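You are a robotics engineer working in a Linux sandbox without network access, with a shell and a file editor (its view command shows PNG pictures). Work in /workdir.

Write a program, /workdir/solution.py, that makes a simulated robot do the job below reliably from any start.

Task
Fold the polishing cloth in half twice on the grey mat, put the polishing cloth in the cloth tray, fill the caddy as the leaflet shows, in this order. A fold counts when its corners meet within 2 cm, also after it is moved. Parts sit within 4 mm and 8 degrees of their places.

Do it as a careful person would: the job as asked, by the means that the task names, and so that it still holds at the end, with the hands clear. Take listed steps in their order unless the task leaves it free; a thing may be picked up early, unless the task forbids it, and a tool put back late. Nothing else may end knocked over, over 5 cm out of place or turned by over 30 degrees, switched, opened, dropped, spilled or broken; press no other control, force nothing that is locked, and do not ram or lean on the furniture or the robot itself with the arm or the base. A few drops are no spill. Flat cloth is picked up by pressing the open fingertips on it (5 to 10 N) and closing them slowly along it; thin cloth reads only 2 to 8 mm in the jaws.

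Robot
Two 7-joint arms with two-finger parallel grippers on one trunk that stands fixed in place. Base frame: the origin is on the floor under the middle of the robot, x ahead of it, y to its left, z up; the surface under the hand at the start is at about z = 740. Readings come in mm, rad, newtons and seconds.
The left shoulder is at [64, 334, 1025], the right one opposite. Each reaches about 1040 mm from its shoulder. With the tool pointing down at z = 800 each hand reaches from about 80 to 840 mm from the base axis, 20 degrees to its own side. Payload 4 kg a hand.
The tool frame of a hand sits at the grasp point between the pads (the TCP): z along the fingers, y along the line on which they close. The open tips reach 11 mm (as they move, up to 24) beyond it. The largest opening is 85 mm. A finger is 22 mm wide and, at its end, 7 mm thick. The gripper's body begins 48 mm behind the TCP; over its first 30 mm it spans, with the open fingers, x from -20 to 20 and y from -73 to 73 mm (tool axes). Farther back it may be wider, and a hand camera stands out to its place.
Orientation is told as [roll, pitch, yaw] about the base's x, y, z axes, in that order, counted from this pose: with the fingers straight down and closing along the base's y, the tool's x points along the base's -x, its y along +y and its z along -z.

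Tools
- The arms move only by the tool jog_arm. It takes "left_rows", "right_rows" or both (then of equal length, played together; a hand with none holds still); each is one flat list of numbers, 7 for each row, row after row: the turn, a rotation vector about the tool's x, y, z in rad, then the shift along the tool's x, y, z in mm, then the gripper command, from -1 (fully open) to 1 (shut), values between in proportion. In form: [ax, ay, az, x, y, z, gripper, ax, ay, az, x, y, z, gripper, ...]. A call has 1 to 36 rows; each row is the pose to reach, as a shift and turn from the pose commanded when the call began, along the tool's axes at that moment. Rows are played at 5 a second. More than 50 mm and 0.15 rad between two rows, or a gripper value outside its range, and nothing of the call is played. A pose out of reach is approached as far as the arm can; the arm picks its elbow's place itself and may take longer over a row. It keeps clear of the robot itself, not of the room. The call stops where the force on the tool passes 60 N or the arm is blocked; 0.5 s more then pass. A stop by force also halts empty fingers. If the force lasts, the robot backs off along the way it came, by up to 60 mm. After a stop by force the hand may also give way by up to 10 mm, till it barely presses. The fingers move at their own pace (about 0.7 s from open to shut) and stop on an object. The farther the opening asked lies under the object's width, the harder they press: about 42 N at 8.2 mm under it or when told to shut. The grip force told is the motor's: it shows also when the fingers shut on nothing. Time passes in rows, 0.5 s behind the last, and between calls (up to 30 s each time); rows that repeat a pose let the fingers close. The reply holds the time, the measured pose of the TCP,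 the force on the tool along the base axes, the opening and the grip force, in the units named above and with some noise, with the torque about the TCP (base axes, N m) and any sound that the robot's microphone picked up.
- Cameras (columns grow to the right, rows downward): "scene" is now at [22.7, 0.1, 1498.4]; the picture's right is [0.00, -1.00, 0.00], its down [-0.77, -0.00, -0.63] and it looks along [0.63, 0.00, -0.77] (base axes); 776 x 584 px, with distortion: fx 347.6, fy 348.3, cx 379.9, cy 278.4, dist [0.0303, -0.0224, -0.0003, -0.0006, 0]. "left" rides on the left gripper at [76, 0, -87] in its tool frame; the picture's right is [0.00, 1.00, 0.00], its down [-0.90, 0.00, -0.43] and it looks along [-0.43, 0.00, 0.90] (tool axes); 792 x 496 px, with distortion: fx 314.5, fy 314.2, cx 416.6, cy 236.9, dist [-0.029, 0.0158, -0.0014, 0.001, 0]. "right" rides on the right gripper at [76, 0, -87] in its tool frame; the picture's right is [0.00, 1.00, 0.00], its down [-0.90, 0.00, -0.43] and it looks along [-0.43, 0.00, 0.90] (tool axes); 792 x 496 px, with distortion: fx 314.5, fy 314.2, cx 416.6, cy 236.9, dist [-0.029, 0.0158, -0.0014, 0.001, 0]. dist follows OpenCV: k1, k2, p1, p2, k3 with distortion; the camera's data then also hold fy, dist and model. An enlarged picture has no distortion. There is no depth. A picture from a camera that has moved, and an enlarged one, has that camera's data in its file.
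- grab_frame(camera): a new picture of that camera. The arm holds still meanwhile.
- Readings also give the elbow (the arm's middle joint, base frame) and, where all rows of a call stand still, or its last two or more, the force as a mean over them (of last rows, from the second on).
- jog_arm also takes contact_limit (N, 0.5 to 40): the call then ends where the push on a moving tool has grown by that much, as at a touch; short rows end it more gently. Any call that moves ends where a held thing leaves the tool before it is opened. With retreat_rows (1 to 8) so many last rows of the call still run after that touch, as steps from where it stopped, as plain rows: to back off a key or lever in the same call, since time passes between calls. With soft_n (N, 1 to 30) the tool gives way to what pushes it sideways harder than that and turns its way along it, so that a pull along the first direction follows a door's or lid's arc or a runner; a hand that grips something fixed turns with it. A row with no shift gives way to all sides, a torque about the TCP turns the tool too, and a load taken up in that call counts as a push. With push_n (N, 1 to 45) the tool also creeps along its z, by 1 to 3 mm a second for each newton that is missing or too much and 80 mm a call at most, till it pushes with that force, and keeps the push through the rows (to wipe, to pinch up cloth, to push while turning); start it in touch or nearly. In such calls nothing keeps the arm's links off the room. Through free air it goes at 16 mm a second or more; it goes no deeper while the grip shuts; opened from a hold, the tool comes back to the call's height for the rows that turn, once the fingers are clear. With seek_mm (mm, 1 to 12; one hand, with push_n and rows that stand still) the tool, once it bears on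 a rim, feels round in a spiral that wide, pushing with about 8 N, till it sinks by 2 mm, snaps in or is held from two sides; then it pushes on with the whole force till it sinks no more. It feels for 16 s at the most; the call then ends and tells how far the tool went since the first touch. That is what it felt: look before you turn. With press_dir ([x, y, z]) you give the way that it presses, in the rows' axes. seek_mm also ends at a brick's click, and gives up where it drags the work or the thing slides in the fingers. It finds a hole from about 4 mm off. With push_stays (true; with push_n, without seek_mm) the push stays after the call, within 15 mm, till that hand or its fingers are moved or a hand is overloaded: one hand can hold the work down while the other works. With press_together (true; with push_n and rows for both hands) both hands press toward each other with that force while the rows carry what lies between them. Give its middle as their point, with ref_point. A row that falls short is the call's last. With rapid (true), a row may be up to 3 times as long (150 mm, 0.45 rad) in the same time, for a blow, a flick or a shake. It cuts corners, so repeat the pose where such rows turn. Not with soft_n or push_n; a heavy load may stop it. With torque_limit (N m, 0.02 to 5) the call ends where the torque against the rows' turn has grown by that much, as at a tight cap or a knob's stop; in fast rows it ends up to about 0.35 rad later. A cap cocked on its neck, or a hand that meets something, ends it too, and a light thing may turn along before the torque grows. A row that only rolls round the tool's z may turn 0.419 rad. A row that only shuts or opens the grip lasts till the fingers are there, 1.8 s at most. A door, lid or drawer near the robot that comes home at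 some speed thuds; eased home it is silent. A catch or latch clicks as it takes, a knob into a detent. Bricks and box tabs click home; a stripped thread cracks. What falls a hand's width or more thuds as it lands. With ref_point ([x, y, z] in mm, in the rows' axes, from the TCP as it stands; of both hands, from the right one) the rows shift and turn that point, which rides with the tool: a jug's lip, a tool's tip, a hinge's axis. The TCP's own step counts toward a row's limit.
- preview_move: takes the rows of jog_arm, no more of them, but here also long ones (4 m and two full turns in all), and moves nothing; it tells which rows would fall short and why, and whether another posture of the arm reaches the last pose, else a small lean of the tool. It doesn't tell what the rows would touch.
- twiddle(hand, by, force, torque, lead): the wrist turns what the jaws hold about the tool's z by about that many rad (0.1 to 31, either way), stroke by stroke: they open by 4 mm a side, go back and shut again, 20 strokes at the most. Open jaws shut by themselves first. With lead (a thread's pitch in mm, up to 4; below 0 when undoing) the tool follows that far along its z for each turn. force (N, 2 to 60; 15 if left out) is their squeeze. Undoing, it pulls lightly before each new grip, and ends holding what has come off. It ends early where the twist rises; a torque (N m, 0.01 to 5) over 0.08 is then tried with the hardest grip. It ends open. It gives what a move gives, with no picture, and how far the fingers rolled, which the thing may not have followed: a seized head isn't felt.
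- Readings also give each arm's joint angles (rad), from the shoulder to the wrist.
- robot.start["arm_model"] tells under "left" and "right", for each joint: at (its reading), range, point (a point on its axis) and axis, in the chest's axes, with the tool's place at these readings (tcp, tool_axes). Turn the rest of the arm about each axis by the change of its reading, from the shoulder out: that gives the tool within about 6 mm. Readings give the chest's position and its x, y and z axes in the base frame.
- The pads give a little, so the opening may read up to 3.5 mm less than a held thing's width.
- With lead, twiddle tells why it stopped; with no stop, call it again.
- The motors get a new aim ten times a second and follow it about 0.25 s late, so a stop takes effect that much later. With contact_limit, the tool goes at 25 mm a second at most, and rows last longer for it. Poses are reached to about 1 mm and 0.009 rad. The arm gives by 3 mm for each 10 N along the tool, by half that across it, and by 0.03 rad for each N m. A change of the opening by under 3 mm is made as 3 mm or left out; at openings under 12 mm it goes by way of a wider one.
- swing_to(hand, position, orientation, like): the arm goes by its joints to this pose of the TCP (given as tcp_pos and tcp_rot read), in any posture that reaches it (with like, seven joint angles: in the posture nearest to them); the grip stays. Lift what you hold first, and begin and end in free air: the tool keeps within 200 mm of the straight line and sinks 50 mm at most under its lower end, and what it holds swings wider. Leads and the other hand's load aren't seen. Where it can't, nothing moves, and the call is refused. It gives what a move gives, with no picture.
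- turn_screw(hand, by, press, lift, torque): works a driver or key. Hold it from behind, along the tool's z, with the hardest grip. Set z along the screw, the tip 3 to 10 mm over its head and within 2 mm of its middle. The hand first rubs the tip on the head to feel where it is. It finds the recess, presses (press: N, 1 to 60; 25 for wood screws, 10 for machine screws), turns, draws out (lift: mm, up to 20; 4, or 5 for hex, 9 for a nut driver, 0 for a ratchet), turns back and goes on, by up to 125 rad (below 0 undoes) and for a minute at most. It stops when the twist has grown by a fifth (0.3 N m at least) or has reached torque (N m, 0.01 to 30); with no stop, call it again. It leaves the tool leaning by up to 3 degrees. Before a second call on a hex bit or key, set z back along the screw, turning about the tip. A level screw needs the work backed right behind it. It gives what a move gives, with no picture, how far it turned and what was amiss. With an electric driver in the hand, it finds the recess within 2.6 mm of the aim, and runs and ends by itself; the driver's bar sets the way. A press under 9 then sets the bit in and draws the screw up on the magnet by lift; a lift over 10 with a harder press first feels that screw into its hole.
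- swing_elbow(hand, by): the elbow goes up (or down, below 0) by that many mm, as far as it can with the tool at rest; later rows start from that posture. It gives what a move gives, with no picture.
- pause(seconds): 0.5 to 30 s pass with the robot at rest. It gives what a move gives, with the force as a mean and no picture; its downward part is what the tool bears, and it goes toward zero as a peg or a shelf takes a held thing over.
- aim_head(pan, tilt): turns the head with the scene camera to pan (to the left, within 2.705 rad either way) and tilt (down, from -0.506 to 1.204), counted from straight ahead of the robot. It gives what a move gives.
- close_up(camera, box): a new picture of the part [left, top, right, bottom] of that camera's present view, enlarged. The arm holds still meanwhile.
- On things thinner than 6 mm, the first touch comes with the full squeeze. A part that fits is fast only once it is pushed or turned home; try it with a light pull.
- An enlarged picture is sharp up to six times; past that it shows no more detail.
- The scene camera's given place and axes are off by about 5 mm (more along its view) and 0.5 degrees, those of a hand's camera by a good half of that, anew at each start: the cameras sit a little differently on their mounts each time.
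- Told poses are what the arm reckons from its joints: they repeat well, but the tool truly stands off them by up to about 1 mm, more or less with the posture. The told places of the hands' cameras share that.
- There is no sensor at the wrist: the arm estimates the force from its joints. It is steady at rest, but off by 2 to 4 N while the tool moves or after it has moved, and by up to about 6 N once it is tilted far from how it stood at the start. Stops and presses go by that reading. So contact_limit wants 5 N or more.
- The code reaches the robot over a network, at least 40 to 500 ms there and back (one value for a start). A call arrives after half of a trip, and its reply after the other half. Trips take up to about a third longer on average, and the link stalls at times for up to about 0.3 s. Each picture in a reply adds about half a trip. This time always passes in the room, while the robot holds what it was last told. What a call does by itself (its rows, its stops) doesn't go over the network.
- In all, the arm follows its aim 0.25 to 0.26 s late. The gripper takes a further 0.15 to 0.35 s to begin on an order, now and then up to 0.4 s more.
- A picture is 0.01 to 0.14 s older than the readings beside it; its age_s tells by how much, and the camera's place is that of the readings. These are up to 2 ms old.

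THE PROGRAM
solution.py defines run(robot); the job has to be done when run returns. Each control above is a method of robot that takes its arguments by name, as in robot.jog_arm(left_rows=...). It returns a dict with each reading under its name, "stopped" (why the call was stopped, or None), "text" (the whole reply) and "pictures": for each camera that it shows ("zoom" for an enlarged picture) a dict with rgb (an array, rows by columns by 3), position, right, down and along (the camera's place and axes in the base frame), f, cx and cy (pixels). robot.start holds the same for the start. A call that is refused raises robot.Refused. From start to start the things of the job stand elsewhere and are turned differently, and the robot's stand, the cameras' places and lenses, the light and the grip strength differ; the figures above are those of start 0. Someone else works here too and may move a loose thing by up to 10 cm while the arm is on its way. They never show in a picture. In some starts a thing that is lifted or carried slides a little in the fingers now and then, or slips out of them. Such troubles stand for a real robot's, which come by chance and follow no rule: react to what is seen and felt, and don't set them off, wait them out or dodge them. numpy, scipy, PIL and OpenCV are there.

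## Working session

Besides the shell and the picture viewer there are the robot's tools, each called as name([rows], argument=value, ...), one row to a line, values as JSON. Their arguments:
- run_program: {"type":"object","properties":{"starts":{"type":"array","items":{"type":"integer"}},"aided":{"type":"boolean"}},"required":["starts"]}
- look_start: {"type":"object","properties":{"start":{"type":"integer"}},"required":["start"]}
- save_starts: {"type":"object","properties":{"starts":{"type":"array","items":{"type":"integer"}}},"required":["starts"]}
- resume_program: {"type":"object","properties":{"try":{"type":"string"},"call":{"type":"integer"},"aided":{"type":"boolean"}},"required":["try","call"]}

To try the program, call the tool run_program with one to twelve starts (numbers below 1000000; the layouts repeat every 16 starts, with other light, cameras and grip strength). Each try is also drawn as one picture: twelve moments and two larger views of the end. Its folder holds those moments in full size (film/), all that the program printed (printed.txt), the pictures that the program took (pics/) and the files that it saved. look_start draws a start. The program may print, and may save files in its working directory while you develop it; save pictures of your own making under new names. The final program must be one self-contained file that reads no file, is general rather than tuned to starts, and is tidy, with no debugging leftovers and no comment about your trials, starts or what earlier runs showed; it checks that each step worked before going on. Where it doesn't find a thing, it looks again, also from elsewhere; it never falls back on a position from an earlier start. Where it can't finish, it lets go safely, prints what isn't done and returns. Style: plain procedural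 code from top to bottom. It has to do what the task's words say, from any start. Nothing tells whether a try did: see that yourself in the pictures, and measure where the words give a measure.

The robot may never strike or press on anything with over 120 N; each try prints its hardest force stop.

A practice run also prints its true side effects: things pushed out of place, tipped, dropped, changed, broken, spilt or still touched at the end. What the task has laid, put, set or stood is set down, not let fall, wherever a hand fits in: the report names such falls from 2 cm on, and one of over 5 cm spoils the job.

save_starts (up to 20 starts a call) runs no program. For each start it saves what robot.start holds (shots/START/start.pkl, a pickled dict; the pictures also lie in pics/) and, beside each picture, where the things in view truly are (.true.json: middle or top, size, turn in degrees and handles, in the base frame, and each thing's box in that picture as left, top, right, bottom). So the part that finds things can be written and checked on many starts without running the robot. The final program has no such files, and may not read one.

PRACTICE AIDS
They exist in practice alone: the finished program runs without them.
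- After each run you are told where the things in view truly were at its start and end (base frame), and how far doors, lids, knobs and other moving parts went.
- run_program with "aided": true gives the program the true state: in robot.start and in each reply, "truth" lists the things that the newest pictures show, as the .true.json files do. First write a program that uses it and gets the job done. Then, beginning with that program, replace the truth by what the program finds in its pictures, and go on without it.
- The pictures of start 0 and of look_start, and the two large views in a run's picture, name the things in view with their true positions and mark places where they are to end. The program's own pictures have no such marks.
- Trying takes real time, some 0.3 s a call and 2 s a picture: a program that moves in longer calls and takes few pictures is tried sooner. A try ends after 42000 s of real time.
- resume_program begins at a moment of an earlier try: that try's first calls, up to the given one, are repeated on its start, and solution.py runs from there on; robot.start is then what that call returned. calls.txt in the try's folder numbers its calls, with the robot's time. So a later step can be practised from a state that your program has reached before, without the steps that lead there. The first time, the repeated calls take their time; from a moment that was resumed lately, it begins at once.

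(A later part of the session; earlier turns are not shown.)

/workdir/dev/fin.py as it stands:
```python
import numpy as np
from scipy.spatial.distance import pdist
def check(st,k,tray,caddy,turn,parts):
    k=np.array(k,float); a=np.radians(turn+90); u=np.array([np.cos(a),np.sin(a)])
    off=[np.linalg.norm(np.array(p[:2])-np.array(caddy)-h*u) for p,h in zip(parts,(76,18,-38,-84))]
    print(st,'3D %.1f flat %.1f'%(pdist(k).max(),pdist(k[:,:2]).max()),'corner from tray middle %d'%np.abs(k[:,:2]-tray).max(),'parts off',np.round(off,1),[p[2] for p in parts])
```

View /workdir/runs/071_start1470/film.png

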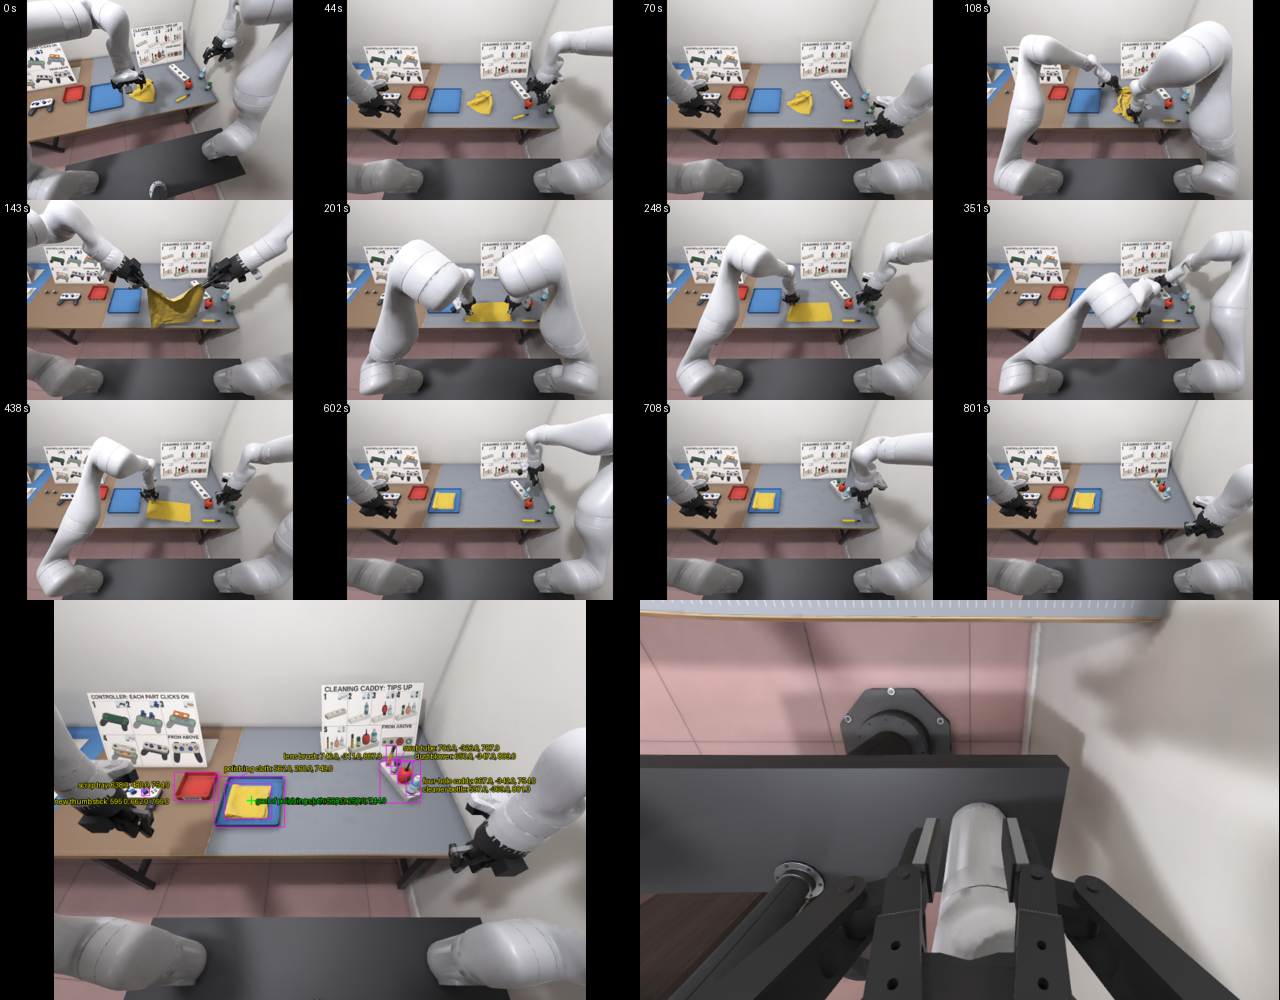

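run_program(starts=[1476,1477,1478,1479,1480,1481,1482,1483])

```text
start 1476: the program ran to its end; ended at 717 s after 400 calls; force stops 0; side effects: none; picture: runs/072_start1476/film.png
truly, at the start (base frame, mm): polishing cloth middle [616.0, -192.0, 761.0], its own corners [[698.0, -164.0, 752.0], [664.0, -240.0, 741.0], [502.0, -212.0, 741.0], [618.0, -86.0, 741.0]], 24% lying open; grey mat top [798.0, -135.0, 740.0], turned -90.0 degrees; tray top [668.0, 200.0, 744.0], turned -90.0 degrees; four-hole caddy middle [624.0, -451.0, 754.0], turned 1.0 degrees; cleaner bottle middle [797.0, -432.0, 796.0], turned -145.0 degrees; dust blower middle [705.0, -439.0, 804.0], turned -94.0 degrees; swab tube middle [510.0, -555.0, 782.0], turned -35.0 degrees; lens brush middle [530.0, -341.0, 748.0], turned 62.0 degrees; cloth tray middle [668.0, 200.0, 751.0], turned -90.0 degrees
truly, at the end (base frame, mm): polishing cloth middle [659.0, 201.0, 748.0], its own corners [[582.0, 133.0, 761.0], [582.0, 133.0, 752.0], [584.0, 134.0, 745.0], [584.0, 136.0, 761.0]], 26% lying open; grey mat top [798.0, -135.0, 740.0], turned -90.0 degrees; tray top [668.0, 200.0, 744.0], turned -90.0 degrees; four-hole caddy middle [624.0, -450.0, 754.0], turned 1.0 degrees; cleaner bottle middle [623.0, -373.0, 801.0], turned -100.0 degrees; dust blower middle [623.0, -432.0, 809.0], turned -124.0 degrees; swab tube middle [624.0, -488.0, 787.0], turned 85.0 degrees; lens brush middle [626.0, -535.0, 808.0], turned -86.0 degrees
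The cloth lies folded twice in the tray and the caddy is filled.

start 1477: the program ran to its end; ended at 636 s after 299 calls; force stops 0; side effects: none; picture: runs/072_start1477/film.png
truly, at the start (base frame, mm): polishing cloth middle [625.0, -4.0, 758.0], its own corners [[704.0, 17.0, 750.0], [672.0, -60.0, 741.0], [512.0, -16.0, 741.0], [623.0, 120.0, 741.0]], 24% lying open; grey mat top [748.0, -35.0, 740.0], turned -90.0 degrees; tray top [618.0, 300.0, 744.0], turned -90.0 degrees; four-hole caddy middle [684.0, -239.0, 754.0], turned -132.0 degrees; cleaner bottle middle [594.0, -427.0, 796.0], turned -114.0 degrees; dust blower middle [781.0, -407.0, 804.0], turned -48.0 degrees; swab tube middle [467.0, -383.0, 782.0], turned 51.0 degrees; lens brush middle [528.0, -268.0, 748.0], turned 121.0 degrees; cloth tray middle [618.0, 300.0, 751.0], turned -90.0 degrees
truly, at the end (base frame, mm): polishing cloth middle [620.0, 310.0, 748.0], its own corners [[547.0, 231.0, 753.0], [552.0, 234.0, 751.0], [547.0, 235.0, 746.0], [548.0, 234.0, 754.0]], 25% lying open; grey mat top [748.0, -35.0, 740.0], turned -90.0 degrees; tray top [618.0, 300.0, 744.0], turned -90.0 degrees; four-hole caddy middle [683.0, -239.0, 754.0], turned -132.0 degrees; cleaner bottle middle [740.0, -291.0, 801.0], turned -69.0 degrees; dust blower middle [697.0, -252.0, 809.0], turned -48.0 degrees; swab tube middle [655.0, -215.0, 787.0], turned 20.0 degrees; lens brush middle [620.0, -184.0, 808.0], turned -76.0 degrees; cloth tray middle [618.0, 300.0, 751.0], turned -90.0 degrees
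The cloth lies folded twice in the tray and the caddy is filled.

start 1478: the program ran to its end; ended at 584 s after 279 calls; force stops 0; side effects: none; picture: runs/072_start1478/film.png
truly, at the start (base frame, mm): polishing cloth middle [527.0, -50.0, 759.0], its own corners [[617.0, -13.0, 744.0], [589.0, -94.0, 741.0], [423.0, -75.0, 741.0], [511.0, 58.0, 742.0]], 27% lying open; grey mat top [648.0, -35.0, 740.0], turned -90.0 degrees; tray top [518.0, 300.0, 744.0], turned -90.0 degrees; four-hole caddy middle [543.0, -305.0, 754.0], turned -98.0 degrees; cleaner bottle middle [731.0, -423.0, 796.0], turned 19.0 degrees; dust blower middle [376.0, -82.0, 804.0], turned -70.0 degrees; swab tube middle [631.0, -100.0, 782.0], turned -140.0 degrees; lens brush middle [364.0, -304.0, 748.0], turned 113.0 degrees; cloth tray middle [518.0, 300.0, 751.0], turned -90.0 degrees
truly, at the end (base frame, mm): polishing cloth middle [497.0, 295.0, 749.0], its own corners [[425.0, 214.0, 752.0], [415.0, 233.0, 753.0], [417.0, 227.0, 745.0], [418.0, 233.0, 758.0]], 26% lying open; grey mat top [648.0, -35.0, 740.0], turned -90.0 degrees; tray top [518.0, 300.0, 744.0], turned -90.0 degrees; four-hole caddy middle [543.0, -304.0, 754.0], turned -97.0 degrees; cleaner bottle middle [619.0, -313.0, 801.0], turned 19.0 degrees; dust blower middle [561.0, -305.0, 809.0], turned -70.0 degrees; swab tube middle [506.0, -299.0, 787.0], turned -140.0 degrees; lens brush middle [461.0, -294.0, 808.0], turned -61.0 degrees; cloth tray middle [518.0, 300.0, 751.0], turned -90.0 degrees; scrap tray middle [588.0, 530.0, 754.0], turned -90.0 degrees; new thumb stick middle [545.0, 712.0, 766.0], turned -90.0 degrees
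The cloth lies folded twice in the tray and the caddy is filled.

start 1479: the program ran to its end; ended at 797 s after 352 calls; force stops 0; side effects: none; picture: runs/072_start1479/film.png
truly, at the start (base frame, mm): polishing cloth middle [526.0, 1.0, 758.0], its own corners [[611.0, 1.0, 743.0], [557.0, -70.0, 742.0], [436.0, 12.0, 741.0], [528.0, 118.0, 741.0]], 24% lying open; grey mat top [648.0, -35.0, 740.0], turned -90.0 degrees; tray top [518.0, 300.0, 744.0], turned -90.0 degrees; four-hole caddy middle [581.0, -228.0, 754.0], turned 171.0 degrees; cleaner bottle middle [330.0, -181.0, 796.0], turned -71.0 degrees; dust blower middle [566.0, -425.0, 804.0], turned -157.0 degrees; swab tube middle [428.0, -218.0, 782.0], turned -147.0 degrees; lens brush middle [401.0, -381.0, 748.0], turned 116.0 degrees; cloth tray middle [518.0, 300.0, 751.0], turned -90.0 degrees; caddy leaflet middle [862.0, -211.0, 873.0], turned -92.0 degrees
truly, at the end (base frame, mm): polishing cloth middle [510.0, 298.0, 748.0], its own corners [[439.0, 218.0, 754.0], [438.0, 221.0, 751.0], [440.0, 220.0, 745.0], [438.0, 228.0, 757.0]], 25% lying open; grey mat top [648.0, -35.0, 740.0], turned -90.0 degrees; tray top [518.0, 300.0, 744.0], turned -90.0 degrees; four-hole caddy middle [620.0, -177.0, 754.0], turned 172.0 degrees; cleaner bottle middle [608.0, -251.0, 801.0], turned -71.0 degrees; dust blower middle [616.0, -195.0, 809.0], turned -159.0 degrees; swab tube middle [625.0, -138.0, 787.0], turned -87.0 degrees; lens brush middle [633.0, -93.0, 808.0], turned -120.0 degrees; cloth tray middle [518.0, 300.0, 751.0], turned -90.0 degrees; scrap tray middle [588.0, 530.0, 754.0], turned -90.0 degrees
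The cloth lies folded twice in the tray and the caddy is filled.

start 1480: the program ran to its end; ended at 556 s after 300 calls; force stops 0; side effects: none; picture: runs/072_start1480/film.png
truly, at the start (base frame, mm): polishing cloth middle [412.0, -35.0, 760.0], its own corners [[500.0, -40.0, 747.0], [452.0, -116.0, 741.0], [325.0, -32.0, 741.0], [425.0, 73.0, 741.0]], 24% lying open; grey mat top [598.0, -85.0, 740.0], turned -90.0 degrees; tray top [468.0, 250.0, 744.0], turned -90.0 degrees; four-hole caddy middle [412.0, -268.0, 754.0], turned 171.0 degrees; cleaner bottle middle [476.0, -525.0, 796.0], turned -143.0 degrees; dust blower middle [633.0, -353.0, 804.0], turned -52.0 degrees; swab tube middle [603.0, -209.0, 782.0], turned 22.0 degrees; lens brush middle [318.0, -409.0, 748.0], turned 84.0 degrees; caddy leaflet middle [789.0, -287.0, 873.0], turned -89.0 degrees; cloth tray middle [468.0, 250.0, 751.0], turned -90.0 degrees
truly, at the end (base frame, mm): polishing cloth middle [422.0, -77.0, 743.0], its own corners [[342.0, -225.0, 758.0], [343.0, -225.0, 742.0], [361.0, 83.0, 743.0], [373.0, 75.0, 748.0]], 50% lying open; grey mat top [598.0, -85.0, 740.0], turned -90.0 degrees; tray top [468.0, 250.0, 744.0], turned -90.0 degrees; four-hole caddy middle [412.0, -379.0, 754.0], turned 172.0 degrees; cleaner bottle middle [476.0, -525.0, 796.0], turned -143.0 degrees; dust blower middle [615.0, -375.0, 804.0], turned -52.0 degrees; swab tube middle [513.0, -365.0, 782.0], turned 22.0 degrees; lens brush middle [318.0, -409.0, 748.0], turned 84.0 degrees; cloth tray middle [468.0, 250.0, 751.0], turned -90.0 degrees; scrap tray middle [538.0, 480.0, 754.0], turned -90.0 degrees; controller faceplate middle [498.0, 685.0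, 761.0], turned -90.0 degrees; game controller middle [474.0, 685.0, 751.0], turned -90.0 degrees; caddy leaflet middle [789.0, -287.0, 873.0], turned -89.0 degrees
Stopped because the right elbow would come too near the wall. Not done: fold the cloth twice and put it in the tray; put the caddy back; fill the caddy.

start 1481: the program ran to its end; ended at 752 s after 414 calls; force stops 0; side effects: none; picture: runs/072_start1481/film.png
truly, at the start (base frame, mm): polishing cloth middle [455.0, 22.0, 759.0], its own corners [[541.0, 63.0, 747.0], [518.0, -21.0, 741.0], [366.0, -10.0, 741.0], [432.0, 128.0, 745.0]], 27% lying open; grey mat top [648.0, -35.0, 740.0], turned -90.0 degrees; tray top [518.0, 300.0, 744.0], turned -90.0 degrees; four-hole caddy middle [509.0, -289.0, 754.0], turned 20.0 degrees; cleaner bottle middle [670.0, -252.0, 796.0], turned 63.0 degrees; dust blower middle [672.0, -358.0, 804.0], turned -29.0 degrees; swab tube middle [361.0, -166.0, 782.0], turned 105.0 degrees; lens brush middle [385.0, -339.0, 748.0], turned 96.0 degrees; cloth tray middle [518.0, 300.0, 751.0], turned -90.0 degrees; caddy leaflet middle [835.0, -119.0, 873.0], turned -94.0 degrees
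truly, at the end (base frame, mm): polishing cloth middle [520.0, 306.0, 748.0], its own corners [[460.0, 219.0, 757.0], [464.0, 235.0, 747.0], [454.0, 227.0, 745.0], [460.0, 224.0, 767.0]], 26% lying open; grey mat top [648.0, -35.0, 740.0], turned -90.0 degrees; tray top [518.0, 300.0, 744.0], turned -90.0 degrees; four-hole caddy middle [510.0, -289.0, 754.0], turned 20.0 degrees; cleaner bottle middle [484.0, -217.0, 801.0], turned 64.0 degrees; dust blower middle [504.0, -272.0, 809.0], turned 148.0 degrees; swab tube middle [523.0, -325.0, 787.0], turned 61.0 degrees; lens brush middle [538.0, -368.0, 808.0], turned -60.0 degrees; cloth tray middle [518.0, 300.0, 751.0], turned -90.0 degrees; scrap tray middle [588.0, 530.0, 754.0], turned -90.0 degrees
The cloth lies folded twice in the tray and the caddy is filled.

start 1482: the program ran to its end; ended at 1233 s after 545 calls; force stops 0; side effects: none; picture: runs/072_start1482/film.png
truly, at the start (base frame, mm): polishing cloth middle [512.0, 8.0, 758.0], its own corners [[602.0, 45.0, 748.0], [571.0, -37.0, 741.0], [412.0, -29.0, 741.0], [502.0, 107.0, 745.0]], 27% lying open; grey mat top [698.0, -35.0, 740.0], turned -90.0 degrees; tray top [568.0, 300.0, 744.0], turned -90.0 degrees; four-hole caddy middle [621.0, -320.0, 754.0], turned -100.0 degrees; cleaner bottle middle [534.0, -412.0, 796.0], turned 64.0 degrees; dust blower middle [741.0, -466.0, 804.0], turned -146.0 degrees; swab tube middle [559.0, -151.0, 782.0], turned 5.0 degrees; lens brush middle [467.0, -383.0, 748.0], turned 84.0 degrees; cloth tray middle [568.0, 300.0, 751.0], turned -90.0 degrees
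truly, at the end (base frame, mm): polishing cloth middle [562.0, 301.0, 748.0], its own corners [[489.0, 231.0, 745.0], [486.0, 234.0, 745.0], [491.0, 220.0, 752.0], [489.0, 234.0, 762.0]], 26% lying open; grey mat top [698.0, -35.0, 740.0], turned -90.0 degrees; tray top [568.0, 300.0, 744.0], turned -90.0 degrees; four-hole caddy middle [621.0, -319.0, 754.0], turned -100.0 degrees; cleaner bottle middle [695.0, -330.0, 801.0], turned 65.0 degrees; dust blower middle [638.0, -321.0, 809.0], turned -103.0 degrees; swab tube middle [584.0, -312.0, 787.0], turned 6.0 degrees; lens brush middle [538.0, -305.0, 808.0], turned -120.0 degrees; cloth tray middle [568.0, 300.0, 751.0], turned -90.0 degrees; scrap tray middle [638.0, 530.0, 754.0], turned -90.0 degrees
The cloth lies folded twice in the tray and the caddy is filled.

start 1483: the program ran to its end; ended at 1343 s after 650 calls; force stops 0; side effects: none; picture: runs/072_start1483/film.png
truly, at the start (base frame, mm): polishing cloth middle [580.0, -143.0, 759.0], its own corners [[667.0, -138.0, 748.0], [622.0, -206.0, 741.0], [493.0, -136.0, 741.0], [590.0, -27.0, 741.0]], 23% lying open; grey mat top [748.0, -85.0, 740.0], turned -90.0 degrees; tray top [618.0, 250.0, 744.0], turned -90.0 degrees; four-hole caddy middle [676.0, -361.0, 754.0], turned 83.0 degrees; cleaner bottle middle [447.0, -476.0, 796.0], turned 16.0 degrees; dust blower middle [660.0, -467.0, 804.0], turned 33.0 degrees; swab tube middle [569.0, -499.0, 782.0], turned -175.0 degrees; lens brush middle [504.0, -390.0, 748.0], turned 84.0 degrees; cloth tray middle [618.0, 250.0, 751.0], turned -90.0 degrees
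truly, at the end (base frame, mm): polishing cloth middle [620.0, 244.0, 749.0], its own corners [[552.0, 173.0, 745.0], [558.0, 163.0, 745.0], [548.0, 161.0, 746.0], [546.0, 179.0, 752.0]], 26% lying open; grey mat top [748.0, -85.0, 740.0], turned -90.0 degrees; tray top [618.0, 250.0, 744.0], turned -90.0 degrees; four-hole caddy middle [676.0, -361.0, 754.0], turned 83.0 degrees; cleaner bottle middle [600.0, -351.0, 801.0], turned 18.0 degrees; dust blower middle [658.0, -360.0, 809.0], turned -12.0 degrees; swab tube middle [714.0, -365.0, 787.0], turned -115.0 degrees; lens brush middle [760.0, -371.0, 808.0], turned -90.0 degrees; cloth tray middle [618.0, 250.0, 751.0], turned -90.0 degrees
The cloth lies folded twice in the tray and the caddy is filled.
```

```bash
cd /workdir && cmp solution.py dev/final_071.py && echo unchanged; python3 - <<'E'
exec(open('/workdir/dev/fin.py').read())
check(1476,[[582,133,761],[582,133,752],[584,134,745],[584,136,761]],(668,200),(624,-450),1,[(623,-373,801),(623,-432,809),(624,-488,787),(626,-535,808)])
check(1477,[[547,231,753],[552,234,751],[547,235,746],[548,234,754]],(618,300),(683,-239),-132,[(740,-291,801),(697,-252,809),(655,-215,787),(620,-184,808)])
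check(1478,[[425,214,752],[415,233,753],[417,227,745],[418,233,758]],(518,300),(543,-304),-97,[(619,-313,801),(561,-305,809),(506,-299,787),(461,-294,808)])
check(1479,[[439,218,754],[438,221,751],[440,220,745],[438,228,757]],(518,300),(620,-177),172,[(608,-251,801),(616,-195,809),(625,-138,787),(633,-93,808)])
check(1481,[[460,219,757],[464,235,747],[454,227,745],[460,224,767]],(518,300),(510,-289),20,[(484,-217,801),(504,-272,809),(523,-325,787),(538,-368,808)])
check(1482,[[489,231,745],[486,234,745],[491,220,752],[489,234,762]],(568,300),(621,-319),-100,[(695,-330,801),(638,-321,809),(584,-312,787),(538,-305,808)])
check(1483,[[552,173,745],[558,163,745],[548,161,746],[546,179,752]],(618,250),(676,-361),83,[(600,-351,801),(658,-360,809),(714,-365,787),(760,-371,808)])
E
tail -22 runs/072_start1480/calls.txt | tr '\n' ';'; echo; ls runs/072_start1480/pics | grep png | tail -12; cat runs/072_start1480/printed.txt
```

```text
unchanged
1476 3D 16.2 flat 3.6 corner from tray middle 86 parts off [1.1 0.7 0.7 1.1] [801, 809, 787, 808]
1477 3D 8.1 flat 5.8 corner from tray middle 71 parts off [1.3 1.1 1.4 1.3] [801, 809, 787, 808]
1478 3D 21.5 flat 21.5 corner from tray middle 103 parts off [0.6 1.2 0.8 1.4] [801, 809, 787, 808]
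1479 3D 14.6 flat 10.0 corner from tray middle 82 parts off [1.9 1.5 1.4 1.5] [801, 809, 787, 808]
1481 3D 23.2 flat 16.5 corner from tray middle 81 parts off [0.6 0.2 0.3 0.7] [801, 809, 787, 808]
1482 3D 17.3 flat 14.9 corner from tray middle 82 parts off [2.4 1.3 0.6 0.6] [801, 809, 787, 808]
1483 3D 21.2 flat 20.0 corner from tray middle 89 parts off [0.9 1.2 0.7 0.7] [801, 809, 787, 808]
279 520.8 s jog_arm;280 522.4 s swing_elbow;281 524.6 s jog_arm;282 526.5 s swing_elbow;283 527.9 s jog_arm;284 528.0 s close_up;285 528.2 s close_up;286 530.6 s jog_arm;287 532.4 s jog_arm;288 536.2 s jog_arm;289 538.0 s jog_arm;290 538.1 s close_up;291 541.3 s jog_arm;292 542.1 s jog_arm;293 543.6 s jog_arm;294 545.2 s jog_arm;295 547.2 s jog_arm;296 548.2 s jog_arm;297 552.1 s swing_to;298 553.1 s jog_arm;299 554.5 s jog_arm;300 555.5 s jog_arm;
299_zoom.png
304_zoom.png
305_zoom.png
307_zoom.png
308_zoom.png
316_zoom.png
317_zoom.png
319_zoom.png
320_zoom.png
327_zoom.png
328_zoom.png
333_zoom.png
Stopped because the right elbow would come too near the wall. Not done: fold the cloth twice and put it in the tray; put the caddy back; fill the caddy.
```

View /workdir/runs/072_start1480/film.png

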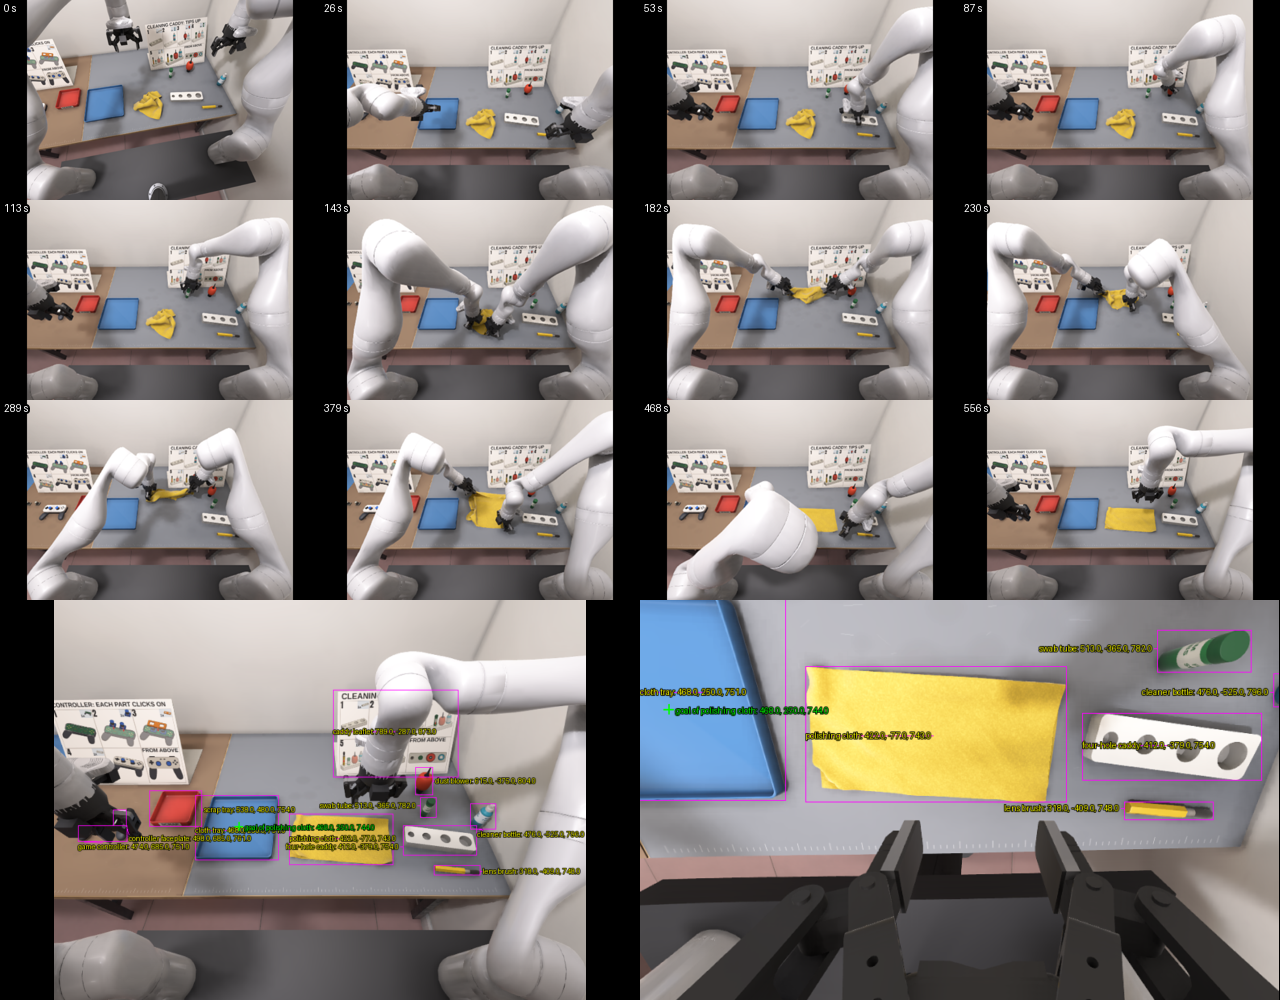

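```bash
cd /workdir && python3 - <<'E'
import cv2,glob,numpy as np
ims=[]
for d in sorted(glob.glob('runs/07[12]_start*')):
    im=cv2.imread(d+'/film.png')[650:880,170:500].copy()
    im=cv2.resize(im,(412,288)); cv2.putText(im,d[-4:],(4,20),0,0.7,(0,0,255),2); ims.append(im)
cv2.imwrite('view/ends.png',np.vstack([np.hstack(ims[i:i+4]) for i in range(0,16,4)]))
E
cmp solution.py runs/072_start1483/solution.py && echo same as tested
```

```text
same as tested
```

View /workdir/view/ends.png

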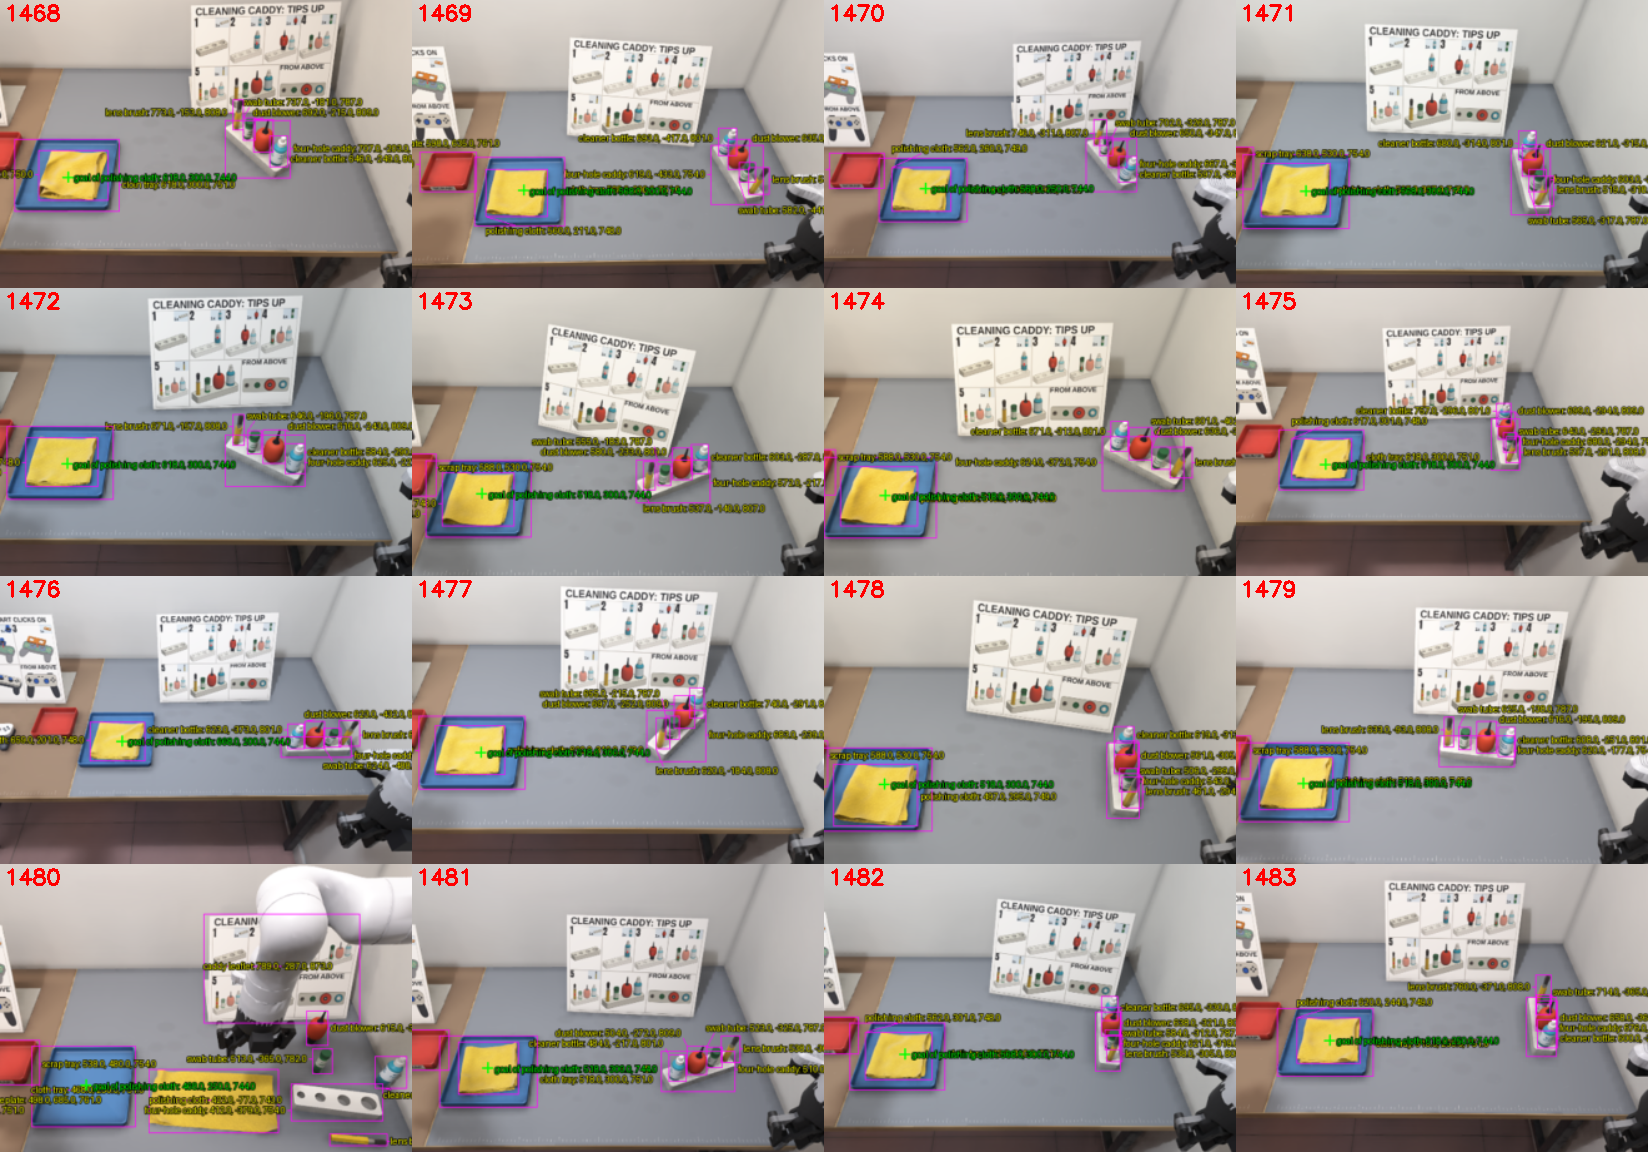

